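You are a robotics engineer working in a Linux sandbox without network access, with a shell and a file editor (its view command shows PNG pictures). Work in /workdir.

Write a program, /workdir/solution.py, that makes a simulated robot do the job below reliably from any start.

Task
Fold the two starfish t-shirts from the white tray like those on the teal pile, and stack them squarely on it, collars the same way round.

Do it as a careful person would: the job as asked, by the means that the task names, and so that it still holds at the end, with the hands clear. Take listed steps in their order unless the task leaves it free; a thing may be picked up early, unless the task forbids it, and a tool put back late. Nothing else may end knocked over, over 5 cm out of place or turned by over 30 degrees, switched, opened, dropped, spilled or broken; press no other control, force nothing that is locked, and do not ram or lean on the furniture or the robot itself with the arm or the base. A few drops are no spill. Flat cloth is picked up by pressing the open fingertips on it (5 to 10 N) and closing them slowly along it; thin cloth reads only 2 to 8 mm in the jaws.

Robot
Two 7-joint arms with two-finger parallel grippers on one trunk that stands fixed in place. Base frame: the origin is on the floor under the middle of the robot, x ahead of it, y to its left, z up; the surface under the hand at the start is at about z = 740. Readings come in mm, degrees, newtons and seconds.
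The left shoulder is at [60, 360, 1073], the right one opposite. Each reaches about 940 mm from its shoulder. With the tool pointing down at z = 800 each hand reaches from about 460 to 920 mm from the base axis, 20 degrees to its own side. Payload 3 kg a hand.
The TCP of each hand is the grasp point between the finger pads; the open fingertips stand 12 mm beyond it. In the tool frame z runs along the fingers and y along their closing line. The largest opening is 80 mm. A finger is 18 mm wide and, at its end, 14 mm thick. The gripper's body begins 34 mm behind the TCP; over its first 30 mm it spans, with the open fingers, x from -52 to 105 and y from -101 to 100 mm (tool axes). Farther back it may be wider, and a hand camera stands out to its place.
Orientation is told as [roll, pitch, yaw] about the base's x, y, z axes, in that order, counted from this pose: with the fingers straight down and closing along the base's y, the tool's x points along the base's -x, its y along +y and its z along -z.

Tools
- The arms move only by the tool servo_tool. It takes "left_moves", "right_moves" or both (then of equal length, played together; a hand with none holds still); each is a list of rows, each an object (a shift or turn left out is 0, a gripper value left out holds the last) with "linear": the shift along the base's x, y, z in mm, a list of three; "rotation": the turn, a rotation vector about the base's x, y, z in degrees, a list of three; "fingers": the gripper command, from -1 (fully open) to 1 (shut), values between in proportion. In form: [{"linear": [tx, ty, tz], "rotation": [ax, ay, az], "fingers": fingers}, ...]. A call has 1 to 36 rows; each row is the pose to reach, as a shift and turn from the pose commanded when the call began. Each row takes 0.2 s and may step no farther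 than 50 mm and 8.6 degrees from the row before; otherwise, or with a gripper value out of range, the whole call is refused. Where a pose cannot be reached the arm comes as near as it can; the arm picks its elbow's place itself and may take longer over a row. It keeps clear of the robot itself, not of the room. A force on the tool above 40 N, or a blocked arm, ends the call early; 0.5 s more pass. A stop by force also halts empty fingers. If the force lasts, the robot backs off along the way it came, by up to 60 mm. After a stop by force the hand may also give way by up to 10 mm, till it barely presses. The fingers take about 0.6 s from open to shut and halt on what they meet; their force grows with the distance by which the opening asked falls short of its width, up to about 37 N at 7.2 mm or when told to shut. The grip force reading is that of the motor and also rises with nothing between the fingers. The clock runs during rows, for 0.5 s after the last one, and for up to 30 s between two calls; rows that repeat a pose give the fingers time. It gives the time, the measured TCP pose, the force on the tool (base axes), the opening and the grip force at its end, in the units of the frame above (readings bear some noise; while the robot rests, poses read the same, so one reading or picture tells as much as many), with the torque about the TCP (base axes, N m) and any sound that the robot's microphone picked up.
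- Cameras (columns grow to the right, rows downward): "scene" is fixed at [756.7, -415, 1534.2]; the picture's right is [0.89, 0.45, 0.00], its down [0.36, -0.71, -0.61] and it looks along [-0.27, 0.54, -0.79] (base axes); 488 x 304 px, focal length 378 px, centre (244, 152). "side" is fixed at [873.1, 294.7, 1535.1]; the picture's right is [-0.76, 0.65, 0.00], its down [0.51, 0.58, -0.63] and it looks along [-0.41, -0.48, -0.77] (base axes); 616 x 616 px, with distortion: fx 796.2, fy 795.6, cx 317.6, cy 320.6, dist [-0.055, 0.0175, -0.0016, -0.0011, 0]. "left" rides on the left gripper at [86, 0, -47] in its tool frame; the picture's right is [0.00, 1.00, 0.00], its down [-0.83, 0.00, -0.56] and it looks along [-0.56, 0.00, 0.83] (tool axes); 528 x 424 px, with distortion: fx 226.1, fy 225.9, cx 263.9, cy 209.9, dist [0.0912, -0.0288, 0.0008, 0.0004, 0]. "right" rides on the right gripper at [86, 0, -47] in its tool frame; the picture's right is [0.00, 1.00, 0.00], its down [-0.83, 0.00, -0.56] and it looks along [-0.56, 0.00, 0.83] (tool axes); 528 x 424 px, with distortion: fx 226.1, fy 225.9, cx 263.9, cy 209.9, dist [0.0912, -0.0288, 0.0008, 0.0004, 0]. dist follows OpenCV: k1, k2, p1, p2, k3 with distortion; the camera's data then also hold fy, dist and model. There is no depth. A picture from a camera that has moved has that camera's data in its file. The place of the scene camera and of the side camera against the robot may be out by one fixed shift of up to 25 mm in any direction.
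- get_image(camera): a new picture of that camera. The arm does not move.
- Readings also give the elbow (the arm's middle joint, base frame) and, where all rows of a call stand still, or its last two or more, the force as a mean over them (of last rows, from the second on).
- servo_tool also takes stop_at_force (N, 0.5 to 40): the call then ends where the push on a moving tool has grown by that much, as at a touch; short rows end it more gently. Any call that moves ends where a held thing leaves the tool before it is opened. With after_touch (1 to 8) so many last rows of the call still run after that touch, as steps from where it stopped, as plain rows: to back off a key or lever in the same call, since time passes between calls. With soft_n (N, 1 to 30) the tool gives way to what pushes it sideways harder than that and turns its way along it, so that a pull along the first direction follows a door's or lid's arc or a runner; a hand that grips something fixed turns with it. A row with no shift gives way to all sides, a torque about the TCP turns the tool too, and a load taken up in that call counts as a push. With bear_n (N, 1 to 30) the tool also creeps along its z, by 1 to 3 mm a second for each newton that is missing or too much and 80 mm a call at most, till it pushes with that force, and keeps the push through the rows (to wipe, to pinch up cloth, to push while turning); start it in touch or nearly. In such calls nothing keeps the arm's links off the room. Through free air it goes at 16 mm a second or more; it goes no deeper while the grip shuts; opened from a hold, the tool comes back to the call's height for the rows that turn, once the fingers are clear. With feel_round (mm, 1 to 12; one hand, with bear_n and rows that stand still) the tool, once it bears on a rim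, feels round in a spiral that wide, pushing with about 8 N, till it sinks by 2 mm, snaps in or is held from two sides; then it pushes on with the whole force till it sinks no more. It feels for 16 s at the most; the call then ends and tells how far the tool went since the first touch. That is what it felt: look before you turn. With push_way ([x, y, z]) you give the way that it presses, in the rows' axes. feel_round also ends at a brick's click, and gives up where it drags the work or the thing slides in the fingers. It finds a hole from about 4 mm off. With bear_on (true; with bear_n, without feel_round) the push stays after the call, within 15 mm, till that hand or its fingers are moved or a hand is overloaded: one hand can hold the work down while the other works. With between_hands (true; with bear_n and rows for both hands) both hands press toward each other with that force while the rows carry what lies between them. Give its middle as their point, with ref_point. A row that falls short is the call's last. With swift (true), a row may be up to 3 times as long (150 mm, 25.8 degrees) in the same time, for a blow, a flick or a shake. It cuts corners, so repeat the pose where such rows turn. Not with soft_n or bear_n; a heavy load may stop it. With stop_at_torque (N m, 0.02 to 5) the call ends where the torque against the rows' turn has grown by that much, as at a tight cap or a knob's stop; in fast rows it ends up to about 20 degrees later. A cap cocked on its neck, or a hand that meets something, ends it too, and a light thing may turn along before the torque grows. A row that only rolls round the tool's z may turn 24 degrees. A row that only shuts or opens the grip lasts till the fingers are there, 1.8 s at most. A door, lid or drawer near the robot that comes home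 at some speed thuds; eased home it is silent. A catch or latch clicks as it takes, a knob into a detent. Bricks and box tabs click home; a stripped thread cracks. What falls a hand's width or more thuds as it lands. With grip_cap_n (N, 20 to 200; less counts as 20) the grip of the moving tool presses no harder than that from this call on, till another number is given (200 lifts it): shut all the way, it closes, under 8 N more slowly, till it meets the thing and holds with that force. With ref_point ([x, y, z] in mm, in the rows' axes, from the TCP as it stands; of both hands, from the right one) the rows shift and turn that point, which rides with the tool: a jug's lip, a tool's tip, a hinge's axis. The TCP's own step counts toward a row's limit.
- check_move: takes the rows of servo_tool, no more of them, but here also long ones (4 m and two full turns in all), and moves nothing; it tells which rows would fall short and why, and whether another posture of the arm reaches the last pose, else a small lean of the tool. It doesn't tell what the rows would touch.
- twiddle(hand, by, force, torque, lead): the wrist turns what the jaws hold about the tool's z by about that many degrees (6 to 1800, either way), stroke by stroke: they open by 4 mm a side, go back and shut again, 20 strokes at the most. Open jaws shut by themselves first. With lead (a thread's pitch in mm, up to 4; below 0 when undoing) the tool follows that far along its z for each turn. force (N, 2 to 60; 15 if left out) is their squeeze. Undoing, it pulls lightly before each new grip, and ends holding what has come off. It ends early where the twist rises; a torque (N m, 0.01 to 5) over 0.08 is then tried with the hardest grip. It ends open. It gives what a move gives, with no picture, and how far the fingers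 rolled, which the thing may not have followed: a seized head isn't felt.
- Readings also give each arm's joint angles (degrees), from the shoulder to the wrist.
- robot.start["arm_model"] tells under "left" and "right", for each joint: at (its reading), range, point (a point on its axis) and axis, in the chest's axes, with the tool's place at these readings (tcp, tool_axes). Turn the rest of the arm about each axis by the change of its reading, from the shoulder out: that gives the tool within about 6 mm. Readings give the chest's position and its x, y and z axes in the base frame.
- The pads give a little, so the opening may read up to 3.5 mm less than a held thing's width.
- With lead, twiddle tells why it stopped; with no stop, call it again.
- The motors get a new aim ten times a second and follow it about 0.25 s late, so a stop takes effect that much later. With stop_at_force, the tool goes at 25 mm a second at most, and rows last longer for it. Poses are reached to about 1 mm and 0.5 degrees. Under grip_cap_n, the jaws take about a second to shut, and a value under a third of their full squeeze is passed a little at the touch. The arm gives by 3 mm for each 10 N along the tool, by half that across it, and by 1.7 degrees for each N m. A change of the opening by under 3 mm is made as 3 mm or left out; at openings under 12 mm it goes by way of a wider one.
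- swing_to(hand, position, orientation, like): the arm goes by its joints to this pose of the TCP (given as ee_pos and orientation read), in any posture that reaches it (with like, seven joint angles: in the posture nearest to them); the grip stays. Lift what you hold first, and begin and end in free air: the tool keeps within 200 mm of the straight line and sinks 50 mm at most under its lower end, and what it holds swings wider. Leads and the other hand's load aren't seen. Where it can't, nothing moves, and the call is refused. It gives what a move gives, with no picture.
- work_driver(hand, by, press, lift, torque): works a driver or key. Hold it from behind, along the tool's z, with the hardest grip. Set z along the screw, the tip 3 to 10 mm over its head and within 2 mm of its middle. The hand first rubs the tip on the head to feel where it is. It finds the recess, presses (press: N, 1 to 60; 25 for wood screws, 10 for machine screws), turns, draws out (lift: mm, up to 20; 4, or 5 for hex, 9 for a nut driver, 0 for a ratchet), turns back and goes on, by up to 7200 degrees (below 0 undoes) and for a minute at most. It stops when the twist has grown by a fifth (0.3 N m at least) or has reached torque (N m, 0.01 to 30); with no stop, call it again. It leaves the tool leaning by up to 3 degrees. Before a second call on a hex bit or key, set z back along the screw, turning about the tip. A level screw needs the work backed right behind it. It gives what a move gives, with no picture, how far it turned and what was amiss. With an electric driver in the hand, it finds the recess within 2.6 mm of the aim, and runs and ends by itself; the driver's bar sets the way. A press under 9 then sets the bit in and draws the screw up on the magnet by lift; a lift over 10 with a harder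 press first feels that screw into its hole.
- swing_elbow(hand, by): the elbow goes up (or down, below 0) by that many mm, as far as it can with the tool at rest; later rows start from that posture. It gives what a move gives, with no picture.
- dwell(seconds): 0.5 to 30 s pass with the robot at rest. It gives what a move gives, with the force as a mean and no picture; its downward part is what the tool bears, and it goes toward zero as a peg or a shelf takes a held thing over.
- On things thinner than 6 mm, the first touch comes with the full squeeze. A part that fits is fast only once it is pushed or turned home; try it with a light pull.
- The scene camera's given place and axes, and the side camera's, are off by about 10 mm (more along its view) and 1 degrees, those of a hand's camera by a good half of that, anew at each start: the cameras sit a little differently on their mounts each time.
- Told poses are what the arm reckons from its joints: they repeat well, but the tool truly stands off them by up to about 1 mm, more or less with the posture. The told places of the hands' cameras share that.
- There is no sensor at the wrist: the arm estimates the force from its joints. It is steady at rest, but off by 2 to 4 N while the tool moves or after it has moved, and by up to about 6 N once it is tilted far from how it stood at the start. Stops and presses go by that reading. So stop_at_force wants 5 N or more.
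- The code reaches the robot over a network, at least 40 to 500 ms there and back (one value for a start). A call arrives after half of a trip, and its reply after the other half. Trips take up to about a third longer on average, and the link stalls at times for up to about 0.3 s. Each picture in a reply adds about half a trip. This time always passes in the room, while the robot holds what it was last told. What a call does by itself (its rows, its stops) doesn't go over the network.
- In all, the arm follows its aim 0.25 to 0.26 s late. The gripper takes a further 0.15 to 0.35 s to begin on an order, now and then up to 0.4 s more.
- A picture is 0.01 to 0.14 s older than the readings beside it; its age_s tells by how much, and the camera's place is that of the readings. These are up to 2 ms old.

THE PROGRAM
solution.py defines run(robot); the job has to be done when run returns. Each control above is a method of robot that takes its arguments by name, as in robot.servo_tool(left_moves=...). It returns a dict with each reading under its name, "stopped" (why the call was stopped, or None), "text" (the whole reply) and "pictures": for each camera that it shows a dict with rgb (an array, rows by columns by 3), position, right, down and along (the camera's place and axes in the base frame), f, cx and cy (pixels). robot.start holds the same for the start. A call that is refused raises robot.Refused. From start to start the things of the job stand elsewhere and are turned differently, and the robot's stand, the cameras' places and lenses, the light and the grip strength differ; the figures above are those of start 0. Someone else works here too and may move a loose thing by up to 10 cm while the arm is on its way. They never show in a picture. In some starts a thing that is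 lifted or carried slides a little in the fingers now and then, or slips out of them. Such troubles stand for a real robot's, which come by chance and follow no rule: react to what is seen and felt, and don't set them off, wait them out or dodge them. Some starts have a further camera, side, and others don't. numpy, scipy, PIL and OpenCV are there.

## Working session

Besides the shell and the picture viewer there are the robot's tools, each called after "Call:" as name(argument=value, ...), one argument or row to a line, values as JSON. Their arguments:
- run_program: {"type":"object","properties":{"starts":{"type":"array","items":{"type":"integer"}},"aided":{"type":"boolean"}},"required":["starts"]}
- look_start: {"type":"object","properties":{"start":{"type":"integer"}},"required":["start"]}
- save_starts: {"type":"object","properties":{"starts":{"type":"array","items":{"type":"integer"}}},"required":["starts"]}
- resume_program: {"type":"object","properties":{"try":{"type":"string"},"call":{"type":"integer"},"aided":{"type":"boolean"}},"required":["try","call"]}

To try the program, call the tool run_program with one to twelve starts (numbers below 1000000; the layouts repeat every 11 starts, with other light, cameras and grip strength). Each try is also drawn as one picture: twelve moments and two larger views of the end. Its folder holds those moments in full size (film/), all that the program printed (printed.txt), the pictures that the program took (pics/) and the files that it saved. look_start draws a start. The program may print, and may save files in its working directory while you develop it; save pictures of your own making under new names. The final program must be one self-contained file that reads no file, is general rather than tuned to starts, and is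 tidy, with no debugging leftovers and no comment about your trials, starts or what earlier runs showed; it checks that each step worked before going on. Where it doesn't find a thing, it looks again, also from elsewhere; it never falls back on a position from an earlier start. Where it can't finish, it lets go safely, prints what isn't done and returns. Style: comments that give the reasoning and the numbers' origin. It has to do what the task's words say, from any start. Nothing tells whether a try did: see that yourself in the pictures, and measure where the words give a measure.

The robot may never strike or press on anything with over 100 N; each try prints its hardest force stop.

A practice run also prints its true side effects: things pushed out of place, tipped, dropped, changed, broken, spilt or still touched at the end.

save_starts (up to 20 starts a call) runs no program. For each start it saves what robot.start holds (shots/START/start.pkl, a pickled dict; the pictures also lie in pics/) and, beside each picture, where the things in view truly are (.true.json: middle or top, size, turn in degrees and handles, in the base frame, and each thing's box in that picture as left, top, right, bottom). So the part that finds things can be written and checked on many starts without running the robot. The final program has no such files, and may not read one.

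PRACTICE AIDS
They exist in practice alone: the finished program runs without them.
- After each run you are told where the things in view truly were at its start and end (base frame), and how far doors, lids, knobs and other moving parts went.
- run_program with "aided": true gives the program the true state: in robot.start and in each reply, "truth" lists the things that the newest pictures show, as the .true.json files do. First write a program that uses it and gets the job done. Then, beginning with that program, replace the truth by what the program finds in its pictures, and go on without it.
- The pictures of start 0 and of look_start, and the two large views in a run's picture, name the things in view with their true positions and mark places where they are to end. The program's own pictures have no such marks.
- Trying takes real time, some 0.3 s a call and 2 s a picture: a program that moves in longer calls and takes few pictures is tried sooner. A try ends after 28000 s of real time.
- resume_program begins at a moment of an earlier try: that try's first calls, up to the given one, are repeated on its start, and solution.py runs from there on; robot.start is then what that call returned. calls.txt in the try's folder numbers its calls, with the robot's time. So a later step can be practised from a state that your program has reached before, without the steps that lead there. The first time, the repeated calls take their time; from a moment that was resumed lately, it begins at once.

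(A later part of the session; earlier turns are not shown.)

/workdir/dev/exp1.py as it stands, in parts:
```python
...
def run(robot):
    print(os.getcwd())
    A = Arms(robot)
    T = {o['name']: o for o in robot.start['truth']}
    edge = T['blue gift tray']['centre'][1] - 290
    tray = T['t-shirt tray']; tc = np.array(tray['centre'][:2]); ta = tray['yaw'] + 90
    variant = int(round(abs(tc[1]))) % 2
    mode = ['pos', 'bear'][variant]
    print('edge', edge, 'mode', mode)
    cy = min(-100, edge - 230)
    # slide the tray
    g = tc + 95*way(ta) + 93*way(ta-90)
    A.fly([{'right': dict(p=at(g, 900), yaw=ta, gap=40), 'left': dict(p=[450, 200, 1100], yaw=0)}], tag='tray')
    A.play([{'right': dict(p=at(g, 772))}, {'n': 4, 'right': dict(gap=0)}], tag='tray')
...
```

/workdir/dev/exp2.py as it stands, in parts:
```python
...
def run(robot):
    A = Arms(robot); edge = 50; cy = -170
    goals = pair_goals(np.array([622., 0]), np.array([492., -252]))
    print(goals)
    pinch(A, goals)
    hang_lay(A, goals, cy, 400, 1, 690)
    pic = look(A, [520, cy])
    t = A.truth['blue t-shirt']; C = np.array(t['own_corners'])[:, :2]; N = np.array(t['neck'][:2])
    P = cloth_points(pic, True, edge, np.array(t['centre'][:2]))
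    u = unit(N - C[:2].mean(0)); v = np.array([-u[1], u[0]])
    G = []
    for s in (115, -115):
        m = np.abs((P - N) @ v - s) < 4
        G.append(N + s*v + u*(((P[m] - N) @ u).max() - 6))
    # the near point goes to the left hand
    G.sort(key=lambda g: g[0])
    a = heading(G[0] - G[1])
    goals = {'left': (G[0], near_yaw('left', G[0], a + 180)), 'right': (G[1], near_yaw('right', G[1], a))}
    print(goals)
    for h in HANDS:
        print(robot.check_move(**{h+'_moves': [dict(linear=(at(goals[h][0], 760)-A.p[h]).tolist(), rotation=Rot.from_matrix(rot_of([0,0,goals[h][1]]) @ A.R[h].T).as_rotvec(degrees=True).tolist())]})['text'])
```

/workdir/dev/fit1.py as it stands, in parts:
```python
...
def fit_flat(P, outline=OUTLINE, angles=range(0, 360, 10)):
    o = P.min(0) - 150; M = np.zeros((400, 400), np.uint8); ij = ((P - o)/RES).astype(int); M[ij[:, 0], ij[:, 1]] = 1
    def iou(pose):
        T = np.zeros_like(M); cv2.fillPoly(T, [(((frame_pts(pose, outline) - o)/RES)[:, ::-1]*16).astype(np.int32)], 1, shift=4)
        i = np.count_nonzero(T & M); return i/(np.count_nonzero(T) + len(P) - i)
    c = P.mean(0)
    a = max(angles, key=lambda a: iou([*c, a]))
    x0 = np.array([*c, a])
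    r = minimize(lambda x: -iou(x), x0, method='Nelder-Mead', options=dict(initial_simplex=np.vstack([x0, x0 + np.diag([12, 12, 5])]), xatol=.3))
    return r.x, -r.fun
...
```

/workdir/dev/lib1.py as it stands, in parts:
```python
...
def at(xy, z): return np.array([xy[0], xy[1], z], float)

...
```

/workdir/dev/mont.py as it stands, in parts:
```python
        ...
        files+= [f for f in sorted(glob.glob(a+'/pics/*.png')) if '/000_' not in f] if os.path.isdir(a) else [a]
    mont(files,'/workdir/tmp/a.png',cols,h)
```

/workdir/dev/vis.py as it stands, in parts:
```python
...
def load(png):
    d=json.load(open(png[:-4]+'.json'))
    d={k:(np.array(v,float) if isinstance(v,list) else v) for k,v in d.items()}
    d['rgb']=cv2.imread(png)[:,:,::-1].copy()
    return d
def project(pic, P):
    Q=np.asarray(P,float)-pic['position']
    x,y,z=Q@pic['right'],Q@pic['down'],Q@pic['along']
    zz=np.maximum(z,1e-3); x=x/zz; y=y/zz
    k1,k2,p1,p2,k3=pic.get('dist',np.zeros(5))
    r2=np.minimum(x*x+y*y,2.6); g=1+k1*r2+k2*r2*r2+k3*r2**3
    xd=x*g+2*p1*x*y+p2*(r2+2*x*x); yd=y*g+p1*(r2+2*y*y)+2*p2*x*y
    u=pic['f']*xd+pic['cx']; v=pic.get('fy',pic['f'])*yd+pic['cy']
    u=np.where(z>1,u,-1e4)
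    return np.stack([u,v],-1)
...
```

```bash
mkdir -p /workdir/src; cd /workdir/src; cat > p0.py <<'E'
"""Fold the two starfish T-shirts and stack them on the teal pile.

Plan: the tray stands where both arms reach, so it is slid aside and put back last.
Each shirt is shaken out, laid face down by its shoulders, folded at both sides and
then collar over hem. Only the right arm reaches the pile, and a packet that hangs
from one pinch creases, so the packet is drawn over the table and up onto the pile.

Lengths are in mm and angles in degrees, in the base frame.
"""
import cv2
import numpy as np
from scipy import ndimage
from scipy.interpolate import PchipInterpolator
from scipy.optimize import minimize
from scipy.spatial.transform import Rotation

TABLE = 740.0
HANDS = ("left", "right")


class Setback(Exception):
    """A step didn't work; looking again and redoing it may help."""


class Stuck(Exception):
    """Redoing the step won't help."""


def unit(v):
    v = np.asarray(v, float)
    return v / max(np.linalg.norm(v), 1e-9)


def way(angle):
    """The level unit vector with this heading."""
    return np.array([np.cos(np.radians(angle)), np.sin(np.radians(angle))])


def heading(v):
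    return float(np.degrees(np.arctan2(v[1], v[0])))


def wrap(angle, period=360.0):
    return (angle + period / 2) % period - period / 2


def distance(a, b):
    return float(np.linalg.norm(np.asarray(a, float) - b))


class Frame:
    """A frame on the table: coordinates are (across, to the left; along, the heading)."""

    def __init__(self, origin, angle):
        self.origin, self.angle = np.array(origin, float), wrap(angle)
        self.left, self.along = way(angle + 90), way(angle)

    def world(self, points):
        return self.origin + np.asarray(points, float) @ np.array([self.left, self.along])

    def local(self, points):
        return (np.asarray(points, float) - self.origin) @ np.array([self.left, self.along]).T


E
cat > p1.py <<'E'
# ---------------------------------------------------------------- seeing

CELL = 2.0  # mm per cell of a top view: about one pixel of a hand camera 450 mm up
CORNER, EXTENT = np.array([200.0, -1400.0]), np.array([840.0, 1900.0])  # both tables
TRAY_SIZE, TRAY_RIM = np.array([190.0, 360.0]), TABLE + 45


def project(picture, points):
    """Pixels of base-frame points (OpenCV's lens model); far outside if not in view."""
    ray = points - picture["position"]
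    depth = np.maximum(ray @ picture["along"], 1e-3)
    x, y = ray @ picture["right"] / depth, ray @ picture["down"] / depth
    k1, k2, p1, p2, k3 = picture.get("dist", np.zeros(5))
    r2 = np.minimum(x * x + y * y, 2.6)  # beyond the picture's corners the polynomial turns back
    gain = 1 + k1 * r2 + k2 * r2 ** 2 + k3 * r2 ** 3
    u = x * gain + 2 * p1 * x * y + p2 * (r2 + 2 * x * x)
    v = y * gain + p1 * (r2 + 2 * y * y) + 2 * p2 * x * y
    pixels = [picture["f"] * u + picture["cx"], picture.get("fy", picture["f"]) * v + picture["cy"]]
    return np.clip(np.stack(pixels, -1), -1e4, 1e4).astype(np.float32)


def disc(radius):
    size = 2 * round(radius / CELL) + 1
    return cv2.getStructuringElement(cv2.MORPH_ELLIPSE, (size, size))


class TopView:
    """A picture redrawn as a map of the level plane at one height, with the table as white."""

    def __init__(self, picture, height):
        x, y = np.meshgrid(*[np.arange(c, c + e, CELL) for c, e in zip(CORNER, EXTENT)], indexing="ij")
        self.y = y
        pixels = project(picture, np.stack([x, y, np.full_like(x, height)], -1))
        rows, columns = picture["rgb"].shape[:2]
        self.seen = ((pixels > 2) & (pixels < [columns - 3, rows - 3])).all(-1)
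        # The offset keeps the colour ratios of dark, grainy pixels near grey.
        rgb = cv2.remap(picture["rgb"], pixels, None, cv2.INTER_LINEAR).astype(np.float32) + 4
        grey = self.seen & (rgb.max(-1) < 1.25 * rgb.min(-1)) & (rgb.min(-1) > 50)
        self.rgb = rgb / (np.median(rgb[grey], axis=0) if grey.any() else 128.0)

    def mask(self, colour):
        """Each threshold lies about midway between the thing's ratio and its nearest rival's."""
        r, g, b = np.moveaxis(self.rgb, -1, 0)
        return self.seen & {
            "blue": (b > 1.6 * r) & (b > 1.2 * g) & (b > 0.2),
            "orange": (r > 1.6 * g) & (r > 2 * b) & (r > 0.3),
            "teal": (g > 1.6 * r) & (g > 0.92 * b) & (g > 0.2),
            "wood": (r > 1.25 * b) & (r < 1.45 * g) & (r > 0.6),
        }[colour]

    def patch(self, colour, y_max):
        """The largest patch of this colour to the right of y_max, or None."""
        dyed = self.mask(colour) & (self.y < y_max)
        # Closing takes in the print's wave, which lies on the very edge of a folded shirt.
        whole = cv2.morphologyEx(ndimage.median_filter(dyed.astype(np.uint8), 3), cv2.MORPH_CLOSE, disc(6))
        labels, count = ndimage.label(ndimage.binary_fill_holes(whole))
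        if count == 0:
            return None
        sizes = np.bincount(labels.ravel())[1:]
        if sizes.max() * CELL ** 2 < 4000:  # a fifth of a crumpled shirt
            return None
        mask = labels == 1 + sizes.argmax()
        # Unlike table that shows through a hole, the white and yellow print is bright in green.
        inner = cv2.erode(mask.astype(np.uint8), disc(4)) > 0
        printed = inner & ~dyed & (self.rgb[..., 1] > 1.4 * np.median(self.rgb[..., 1][mask]))
        return Patch(mask, printed, cut_off=(ndimage.binary_dilation(mask, iterations=2) & ~self.seen).any())

    def table_edge(self):
        """The y at which the grey table ends and the wooden one begins, or None."""
        band = slice(*((np.array([400, 750]) - CORNER[0]) / CELL).astype(int))
        wooden = np.flatnonzero(self.mask("wood")[band].mean(0) > 0.5)
        return self.y[0, wooden[0]] - 15 if len(wooden) > 10 else None  # a 15 mm gap parts them

    def tray(self):
        """The tray's frame, from its rim: a thin bright line in a view of the rim's height."""
        light = np.log(self.rgb.min(-1))
        ridge = np.clip(cv2.GaussianBlur(light, (0, 0), 0.8) - cv2.GaussianBlur(light, (0, 0), 3), 0, 0.1)
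        ridge *= ndimage.binary_erosion(self.seen, iterations=8)
        corners = np.array([(1, 1), (-1, 1), (-1, -1), (1, -1), (1, 1)]) * (TRAY_SIZE - 4) / 2
        rim = np.array([np.linspace(a, b, 60)[5:-5] for a, b in zip(corners, corners[1:])])
        coarse = cv2.resize(cv2.dilate(ridge, disc(2)), None, fx=0.5, fy=0.5, interpolation=cv2.INTER_AREA)
        guesses = []
        for angle in range(-90, 90, 2):
            stencil = np.zeros((111, 111), np.float32)
            i, j = np.rint(Frame((0, 0), angle).world(rim) / (2 * CELL) + 55).astype(int).reshape(-1, 2).T
            np.add.at(stencil, (i, j), 1)
            score = cv2.filter2D(coarse, -1, stencil, borderType=cv2.BORDER_CONSTANT)
            cell = np.array(np.unravel_index(score.argmax(), score.shape))
            guesses.append((score.max(), *(CORNER + (2 * cell + 0.5) * CELL), angle))
        smooth = cv2.GaussianBlur(ridge, (0, 0), 1)

        def sides(x):
            cells = (Frame(x[:2], x[2]).world(rim) - CORNER) / CELL
            return ndimage.map_coordinates(smooth, np.moveaxis(cells, -1, 0), order=1).mean(-1)

        best = climb(lambda x: sides(x).sum(), max(guesses)[1:], (3, 3, 1))
        # Any long edge scores on one side; only the tray does on three.
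        return Frame(best[:2], best[2]) if np.sort(sides(best))[1] > 0.02 else None


def climb(score, start, steps):
    """The nearest maximum of a score."""
    start = np.array(start, float)
    simplex = np.vstack([start, start + np.diag(steps)])
    options = dict(initial_simplex=simplex, xatol=0.3, fatol=1e-3, maxfev=300)
    return minimize(lambda x: -score(x), start, method="Nelder-Mead", options=options).x


class Patch:
    """A garment's silhouette on the table."""

    def __init__(self, mask, printed, cut_off):
        self.cut_off = cut_off
        self.points = CORNER + CELL * np.argwhere(mask)
        self.print_points = CORNER + CELL * np.argwhere(printed)
        self.middle = self.points.mean(0)
        self.area = len(self.points) * CELL ** 2
        inside, outside = (cv2.distanceTransform(m.astype(np.uint8), cv2.DIST_L2, 5) for m in (mask, ~mask))
        self._depth = CELL * np.where(mask, inside - 0.5, 0.5 - outside)

    def depth(self, points):
        """How far inside the outline points lie; negative outside."""
        cells = (np.asarray(points, float) - CORNER) / CELL
        flat = ndimage.map_coordinates(self._depth, cells.reshape(-1, 2).T, order=1, mode="nearest")
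        return flat.reshape(cells.shape[:-1])

    def inset(self, point, depth):
        """The point that lies so deep inside and nearest to the given one."""
        deep = self.points[np.abs(self.depth(self.points) - depth) < CELL]
        if len(deep) == 0:
            return self.middle
        return deep[np.linalg.norm(deep - point, axis=1).argmin()]

    def tip(self, direction):
        """A pinch at the end that sticks out farthest this way: its place and its way inward."""
        reach = self.points @ direction
        end = self.points[reach > reach.max() - 5].mean(0)
        near = self.points[np.linalg.norm(self.points - end, axis=1) < 50]
        inward = unit(near.mean(0) - end)
        return self.inset(end + 18 * inward, 13), inward


class Packet:
    """A folded shirt, print up. Its frame is at its middle and heads toward the collar."""

    def __init__(self, patch):
        # The starfish lies toward the folded edge, which tells the collar's end of the box.
        self.printed = len(patch.print_points) * CELL ** 2 > 1000
        toward_collar = heading(patch.middle - patch.print_points.mean(0)) if self.printed else 0.0
        box_angle = cv2.minAreaRect(patch.points.astype(np.float32))[2]
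        frame = Frame(patch.middle, toward_collar + wrap(box_angle - toward_collar, 90))
        # The two sides need not be parallel: the axis is the line midway between them.
        x, y = frame.local(patch.points).T
        cuts = np.linspace(*np.percentile(y, [12, 75]), 9)
        sides = np.array([(x[m].min(), x[m].max()) for m in np.abs(y - cuts[:, None]) < 4])
        slope, offset = np.polyfit(cuts, sides.mean(1), 1)
        frame = Frame(frame.world((offset, 0)), frame.angle + np.degrees(np.arctan(slope)))
        x, y = frame.local(patch.points).T
        fold = np.median([y[np.abs(x - c) < 5].min() for c in np.linspace(-0.3, 0.3, 7) * np.ptp(x)])
        collar = np.percentile(y, 99.7)
        self.frame = Frame(frame.world((0, (fold + collar) / 2)), frame.angle)
        self.width, self.length = np.median(np.ptp(sides, axis=1)) + CELL, collar - fold + CELL
        self.fill = patch.area / (self.width * self.length)
        self.overhang = np.abs(x).max() - self.width / 2


E
cat > p2.py <<'E'
# ---------------------------------------------------------------- the shirt's pattern

# Half the outline of a shirt lying flat, as (across, up from the hem): hem, armpit, cuff,
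# sleeve tip, shoulder seam, neck and collar.
HALF_OUTLINE = np.array([(147, 0), (147, 226), (180, 218), (232, 290), (122, 352), (57, 378), (48, 390), (20, 384)], float)
OUTLINE = np.vstack([HALF_OUTLINE, HALF_OUTLINE[::-1] * (-1, 1)])
CENTRE, STARFISH = np.array([0.0, 210.0]), np.array([0.0, 245.0])
# Where the left ones are pinched: 15 mm inside, so that both panels come between the fingers.
PINCH_AT = {"shoulder": (110, 341), "hem": (132, 16), "sleeve": (210, 285)}
# Pairs that a shirt hangs open from, best first; +1 is the pattern's left side.
PAIRS = [(("shoulder", 1), ("shoulder", -1)), (("hem", 1), ("hem", -1))] + [
    (("hem", side), (top, side)) for top in ("sleeve", "shoulder") for side in (1, -1)]
EDGE_POINTS = np.vstack([np.linspace(a, b, int(distance(a, b) / 6) + 1, endpoint=False)
                         for a, b in zip(OUTLINE, np.roll(OUTLINE, -1, 0))])


def landmark(name, side):
    return np.array(PINCH_AT[name], float) * (side, 1)


class Fold:
    """A straight crease in the pattern: what lies beyond it is turned over."""

    def __init__(self, angle=0.0, offset=400.0):  # by default, no crease
        self.angle, self.offset, self.normal = angle, offset, way(angle)

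    def beyond(self, points):
        return (points - CENTRE) @ self.normal - self.offset

    def apply(self, points):
        return points - 2 * np.maximum(self.beyond(points), 0)[..., None] * self.normal

    def parts(self):
        """Outlines of the part that stays and of the part that is turned over."""
        over = self.beyond(EDGE_POINTS) > 0
        return EDGE_POINTS[~over], self.apply(EDGE_POINTS[over])


def drawn(polygons, middle, cell, size):
    image = np.zeros((size, size), np.uint8)
    for polygon in polygons:
        if len(polygon) > 2:
            corners = ((polygon - middle) / cell + (size - 1) / 2)[:, ::-1]
            cv2.fillPoly(image, [np.rint(corners * 16).astype(np.int32)], 1, shift=4)
    return image


def grid(cell, size):
    return (np.moveaxis(np.indices((size, size)), 0, -1) - (size - 1) / 2) * cell


class Lie:
    """How a shirt lies: the pattern in a frame, with at most one crease."""

    def __init__(self, patch, frame, fold):
        self.patch, self.frame, self.fold = patch, frame, fold
        model = drawn(fold.parts(), CENTRE, 5, 132) > 0
        # Drawing widens the model by half a cell, so the silhouette is widened alike.
        real = patch.depth(frame.world(CENTRE + grid(5, 132))) > -2.5
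        self.overlap = (model & real).sum() / max((model | real).sum(), patch.area / 25)

    def refined(self):
        """The best fit near this one."""
        def lie(x):
            frame = Frame(x[:2] - Frame((0, 0), x[2]).world(CENTRE), x[2])
            return Lie(self.patch, frame, Fold(*x[3:]))

        start = [*self.frame.world(CENTRE), self.frame.angle]
        if self.fold.beyond(OUTLINE).max() > 0:
            start += [self.fold.angle, self.fold.offset]
        return lie(climb(lambda x: lie(x).overlap, start, (10, 10, 4, 4, 10)[:len(start)]))

    def place(self, point):
        return self.frame.world(self.fold.apply(np.asarray(point, float)))

    def stray(self, around, radius):
        """How far the real outline strays from the pattern's around a point of the pattern."""
        near = EDGE_POINTS[np.linalg.norm(EDGE_POINTS - around, axis=1) < radius]
        return np.percentile(np.abs(self.patch.depth(self.place(near))), 80)

    def exposed(self, name, side):
        """Whether this corner lies free: on the outline, and neither over nor under the rest."""
        point = landmark(name, side)
        other = self.fold.parts()[int(self.fold.beyond(point) < 0)].astype(np.float32)
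        covered = len(other) > 2 and cv2.pointPolygonTest(other, tuple(self.fold.apply(point)), True) > -12
        # A shoulder will do with its sleeve tucked in, so it is judged toward the neck.
        around = point - (20 * side, 0) if name == "shoulder" else point
        return not covered and self.stray(around, 42) < 12

    def print_up(self):
        """Whether the part that isn't turned over lies print up."""
        near = np.linalg.norm(self.patch.print_points - self.place(STARFISH), axis=1) < 90
        showing = near.sum() * CELL ** 2 > 150
        return showing != (self.fold.beyond(STARFISH) > 0)


class Matcher:
    """Finds how a shirt lies by comparing its silhouette with every once-folded pattern."""

    def __init__(self):
        # Creases that turn over more than half are the same shapes seen from the other side.
        folds = [Fold(a, o) for a in range(0, 360, 6) for o in range(0, 250, 14)]
        self.folds = [Fold()] + [f for f in folds if f.beyond(OUTLINE).max() > 25]
        self.middles = [CENTRE + grid(10, 66)[drawn(f.parts(), CENTRE, 10, 66) > 0].mean(0) for f in self.folds]
        self.shapes = np.array([drawn(f.parts(), m, 10, 60).ravel() for f, m in zip(self.folds, self.middles)], np.float32)

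    def match(self, patch):
        # With the centroids laid together, only the turn and the crease are left to try.
        angles = np.arange(0, 360, 5)
        real = np.array([patch.depth(Frame(patch.middle, a).world(grid(10, 60))).ravel() > -5 for a in angles], np.float32)
        common = self.shapes @ real.T
        overlap = common / (self.shapes.sum(1)[:, None] + real.sum(1) - common)
        lies = []
        for _ in range(6):
            k, a = np.unravel_index(overlap.argmax(), overlap.shape)
            origin = patch.middle - Frame((0, 0), angles[a]).world(self.middles[k])
            lies.append(Lie(patch, Frame(origin, angles[a]), self.folds[k]).refined())
            overlap[:, np.abs(wrap(angles - angles[a])) < 18] = 0
        return max(lies, key=lambda lie: lie.overlap)


E
cd ..; cat > dev/dbg.py <<'E'
def dbg_draw(view, patch=None, lie=None, marks=(), box=(200, 1000, -700, 200), text=''):
    im = np.clip(view.rgb*130, 0, 255).astype(np.uint8)[..., ::-1].copy()
    px = lambda P: np.rint(((np.asarray(P, float) - CORNER)/CELL)[..., ::-1]).astype(np.int32)
    if patch is not None:
        e = patch.points[patch.depth(patch.points) < 2]
        for p in px(e): im[p[1], p[0]] = (255, 255, 255)
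        for p in px(patch.print_points): im[p[1], p[0]] = (255, 0, 255)
    if lie is not None:
        for part, c in zip(lie.fold.parts(), ((0, 255, 0), (0, 200, 255))):
            if len(part) > 2: cv2.polylines(im, [px(lie.frame.world(part))], True, c, 1)
        for n in PINCH_AT:
            for s in (1, -1):
                cv2.circle(im, tuple(px(lie.place(landmark(n, s)))), 3, (0, 255, 0) if lie.exposed(n, s) else (0, 0, 255), -1)
        text += f' {lie.overlap:.3f} up={int(lie.print_up())} a={patch.area/1000:.0f}'
    for m in marks: cv2.drawMarker(im, tuple(px(m)), (0, 255, 255), cv2.MARKER_CROSS, 7)
    a, b = px([box[0], box[2]]), px([box[1], box[3]])
    im = im[max(a[1], 0):b[1], max(a[0], 0):b[0]].copy()
    cv2.putText(im, text, (3, 12), 0, .42, (0, 255, 255), 1)
    return im
E
cat > tmp/t1.py <<'E'
import sys, glob, json, time; sys.path.insert(0,'dev')
from vis import load
exec(''.join(open(f).read() for f in ('src/p0.py','src/p1.py','src/p2.py','dev/dbg.py')))
for k in range(11):
    T={o['name']:o for o in json.load(open(f'shots/{k}/pics/000_scene.true.json'))['things']}
    fs=[x for x in sorted(glob.glob(f'runs/005_start{k}/pics/*right.png')) if '/000_' not in x]
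    p0,p1=load(fs[0]),load(fs[1]); t=time.time()
    v=TopView(p1,TABLE); e=v.table_edge(); tr=TopView(p1,TRAY_RIM).tray(); dt=time.time()-t
    v=TopView(p1,790); b=v.patch('blue',e+100); o=v.patch('orange',e+100)
    pk=Packet(TopView(p0,775).patch('teal',e))
    print(k,'edge',e,T['blue gift tray']['centre'][1]-290,'tray',None if tr is None else ((tr.origin-T['t-shirt tray']['centre'][:2]).round(1),round(wrap(tr.angle-T['t-shirt tray']['yaw']-90,180),1)),
      'blue',(b.middle-T['blue t-shirt']['centre'][:2]).round(),b.area,'or',(o.middle-T['orange t-shirt']['centre'][:2]).round(),o.area,'pile',pk.frame.origin.round(),round(pk.frame.angle),round(pk.width),round(pk.length),round(pk.fill,2),round(pk.overhang),f'{dt:.1f}s')
t=time.time(); M=Matcher(); print('matcher',time.time()-t,M.shapes.shape)
ims=[]
for f in ['runs/006_start0/pics/041_right.png','runs/006_start5/pics/042_right.png','runs/006_start2/pics/042_right.png']+[x for x in sorted(glob.glob('runs/00[789]*/pics/*right.png'))+sorted(glob.glob('runs/00[34]*/pics/*right.png')) if '/000_' not in x]:
    p=load(f)
    if p['position'][2]<1150 or p['along'][2]>-0.9: continue
    v=TopView(p,745); pt=v.patch('blue',150)
    if pt is None: continue
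    t=time.time(); lie=M.match(pt); print(f,round(lie.overlap,3),round(time.time()-t,1),lie.frame.origin.round(),round(lie.frame.angle),round(lie.fold.angle),round(lie.fold.offset))
    ims.append(dbg_draw(v,pt,lie,box=(220,860,-520,160),text=f[5:8]+f[-13:-10]))
while len(ims)%5: ims.append(ims[0]*0)
cv2.imwrite('tmp/a.png',np.vstack([np.hstack(ims[i:i+5]) for i in range(0,len(ims),5)]))
E
python3 tmp/t1.py
```

```text
0 edge 49.0 50.0 tray (array([4.2, 0.7]), np.float64(0.3)) blue [-4. -3.] 20128.0 or [ 7. -1.] 18100.0 pile [ 481. -885.] 16 179 187 0.96 3 0.6s
1 edge -9.0 0.0 tray (array([-7.,  0.]), np.float64(-1.1)) blue [-21. -12.] 18940.0 or [ 1. -1.] 17644.0 pile [ 404. -924.] 17 175 183 0.95 3 0.6s
2 edge -51.0 -50.0 tray (array([-0.1,  8. ]), np.float64(-0.6)) blue [-15.  -2.] 18984.0 or [10. 10.] 16096.0 pile [ 407. -960.] 6 177 179 0.79 2 0.6s
3 edge -45.0 -50.0 tray (array([-9.5, 10.7]), np.float64(0.2)) blue [-23.   3.] 18880.0 or [-2. 11.] 17256.0 pile [ 438. -937.] -32 176 177 0.95 3 0.6s
4 edge 153.0 150.0 tray (array([-4.1,  7.7]), np.float64(-0.6)) blue [-14.  -9.] 19184.0 or [5. 5.] 18756.0 pile [ 471. -767.] -15 170 180 0.96 3 0.6s
5 edge 53.0 50.0 tray (array([0.8, 2.8]), np.float64(-0.3)) blue [-4. -2.] 20088.0 or [8. 3.] 17468.0 pile [ 459. -839.] -4 175 182 0.96 3 0.6s
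6 edge 149.0 150.0 tray (array([-10.6,   2.9]), np.float64(0.4)) blue [-22. -17.] 17092.0 or [-6.  0.] 19300.0 pile [ 398. -762.] -7 172 184 0.78 2 0.6s
7 edge 53.0 50.0 tray (array([-9. ,  7.8]), np.float64(-0.0)) blue [-19.   5.] 19180.0 or [-1.  6.] 17708.0 pile [ 438. -852.] 23 172 185 0.95 3 0.5s
8 edge -57.0 -50.0 tray (array([ 71.1, 334.9]), np.float64(-12.0)) blue [-10.  -9.] 20192.0 or [-1. -6.] 18384.0 pile [ 430. -967.] 9 184 188 0.95 4 0.5s
9 edge 131.0 150.0 tray (array([  1.2, -10.6]), np.float64(-0.4)) blue [-14. -40.] 14404.0 or [ 12. -16.] 18216.0 pile [ 455. -738.] 23 166 181 0.96 4 0.6s
10 edge -7.0 0.0 tray (array([-2. , -3.1]), np.float64(0.4)) blue [-15.  -7.] 18856.0 or [ 9. -5.] 17024.0 pile [ 468. -889.] 17 174 182 0.95 2 0.5s
matcher 0.1430525779724121 (889, 3600)
runs/006_start0/pics/041_right.png 0.857 0.5 [ 562. -325.] 40 132 -1
runs/006_start5/pics/042_right.png 0.929 0.5 [737.  -7.] -101 353 20
runs/006_start2/pics/042_right.png 0.561 0.4 [ 783. -709.] 169 -1 3
runs/007_start5/pics/043_right.png 0.927 0.5 [738.  -7.] -101 354 18
runs/007_start5/pics/056_right.png 0.955 0.5 [585.  -2.] -101 2 171
runs/008_start5/pics/058_right.png 0.955 0.5 [585.  -2.] -101 2 171
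runs/008_start5/pics/074_right.png 0.967 0.7 [ 324. -127.] -19 180 183
runs/008_start5/pics/092_right.png 0.961 0.5 [ 320. -126.] -16 2 80
runs/009_start5/pics/075_right.png 0.967 0.7 [ 324. -126.] -19 180 184
runs/009_start5/pics/088_right.png 0.973 0.6 [ 321. -182.] -1 192 210
runs/009_start5/pics/098_right.png 0.964 0.5 [ 317. -179.] -1 2 82
runs/009_start5/pics/108_right.png 0.857 0.5 [ 704. -137.] 177 183 13
runs/004_start0/pics/021_right.png 0.099 0.4 [982.  14.] 178 180 1
```

View /workdir/tmp/a.png

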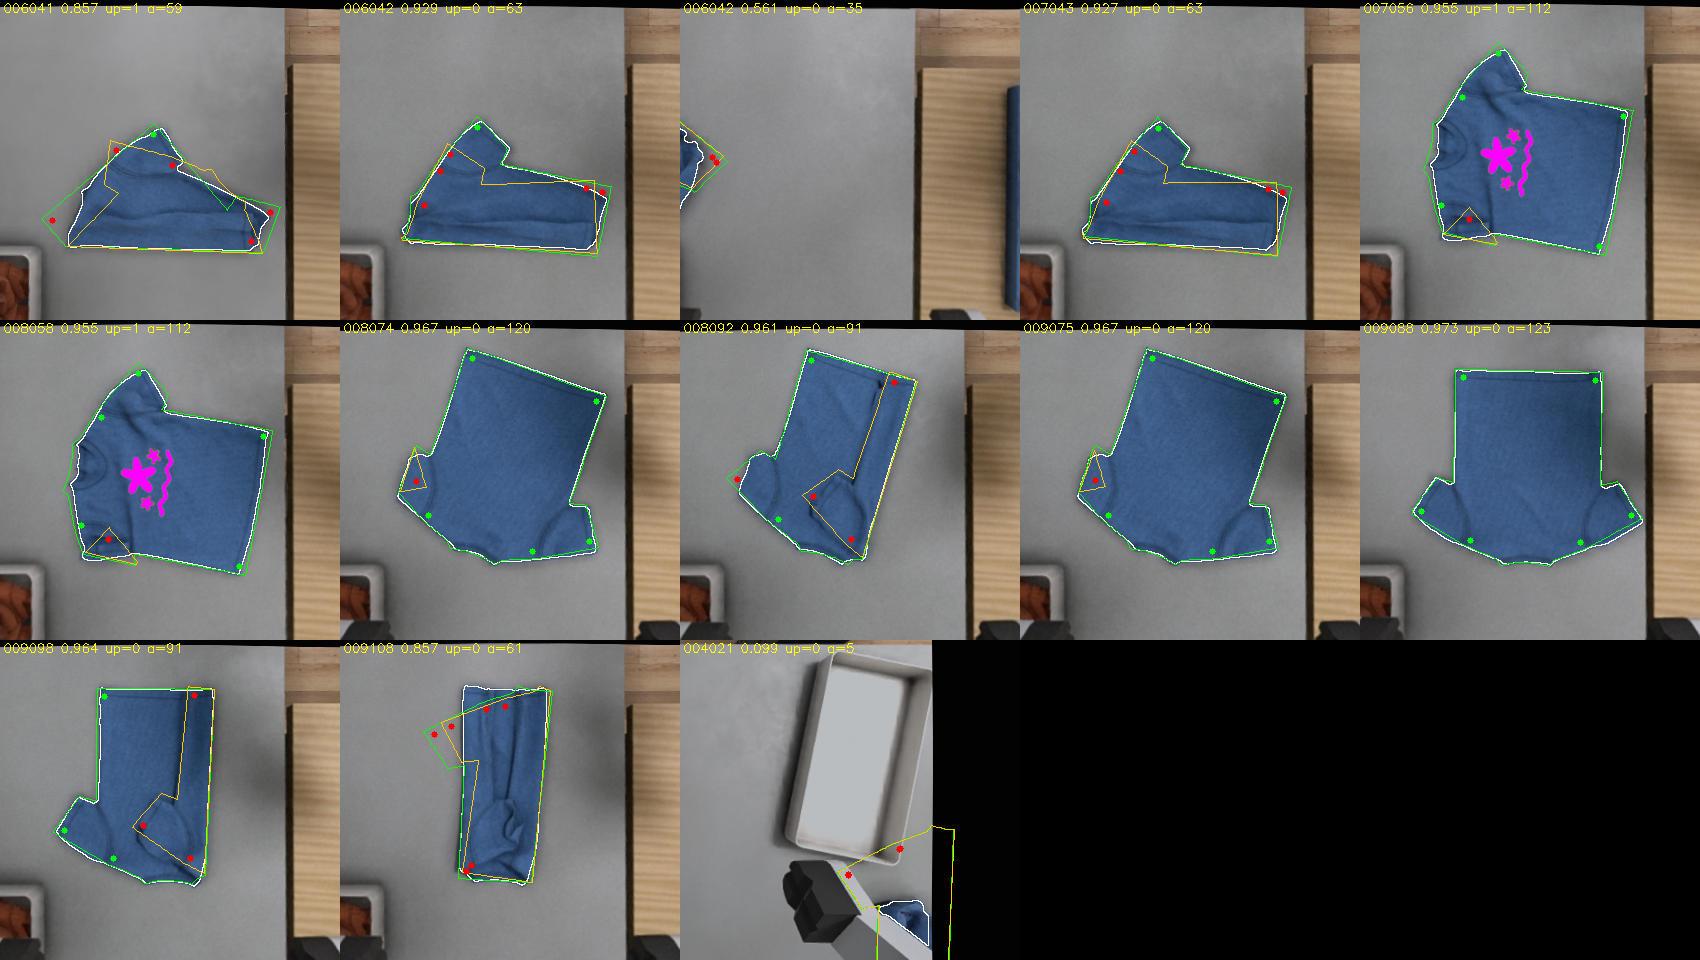

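```bash
cd /workdir; cat > tmp/t2.py <<'E'
import sys, glob, json, time; sys.path.insert(0,'dev')
from vis import load
exec(''.join(open(f).read() for f in ('src/p0.py','src/p1.py','src/p2.py','dev/dbg.py')))
ims=[]
jobs=[([x for x in sorted(glob.glob(f'runs/005_start{k}/pics/*right.png')) if '/000_' not in x][0],'teal',775) for k in (0,2,5,6,8,9)]
jobs+=[('runs/014_start5/pics/123_right.png','blue',758),('runs/017_start5/pics/139_right.png','blue',798),('runs/015_start5/pics/134_right.png','blue',798),('runs/016_start5/pics/135_right.png','blue',798)]
for f,c,z in jobs:
    v=TopView(load(f),z); pt=v.patch(c,0); pk=Packet(pt); m=pt.middle
    box=pk.frame.world(np.array([(1,1),(-1,1),(-1,-1),(1,-1)])*[pk.width/2,pk.length/2])
    b=(m[0]-140,m[0]+140,m[1]-140,m[1]+140)
    a=cv2.resize(dbg_draw(v,box=b)[:138,:138],None,fx=2.6,fy=2.6,interpolation=cv2.INTER_CUBIC)
    o=cv2.resize(dbg_draw(v,pt,marks=box,box=b)[:138,:138],None,fx=2.6,fy=2.6,interpolation=cv2.INTER_NEAREST)
    ims.append(np.vstack([a,o]))
    print(f,pk.frame.origin.round(),round(pk.frame.angle,1),round(pk.width),round(pk.length),round(pk.fill,3),round(pk.overhang))
cv2.imwrite('tmp/a.png',np.vstack([np.hstack(ims[i:i+5]) for i in range(0,len(ims),5)]))
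E
python3 tmp/t2.py
```

```text
runs/005_start0/pics/002_right.png [ 481. -885.] 15.6 179 187 0.957 3
runs/005_start2/pics/002_right.png [ 407. -960.] 5.6 177 179 0.793 2
runs/005_start5/pics/002_right.png [ 459. -839.] -3.8 175 182 0.964 3
runs/005_start6/pics/002_right.png [ 398. -762.] -7.0 172 184 0.785 2
runs/005_start8/pics/002_right.png [ 430. -967.] 9.0 184 188 0.953 4
runs/005_start9/pics/002_right.png [ 455. -738.] 22.6 166 181 0.958 4
runs/014_start5/pics/123_right.png [ 398. -189.] 179.1 176 191 0.931 0
runs/017_start5/pics/139_right.png [ 462. -836.] 0.6 172 189 0.949 0
runs/015_start5/pics/134_right.png [ 448. -851.] -1.4 149 201 0.891 8
runs/016_start5/pics/135_right.png [ 480. -842.] -0.9 160 200 0.915 5
```

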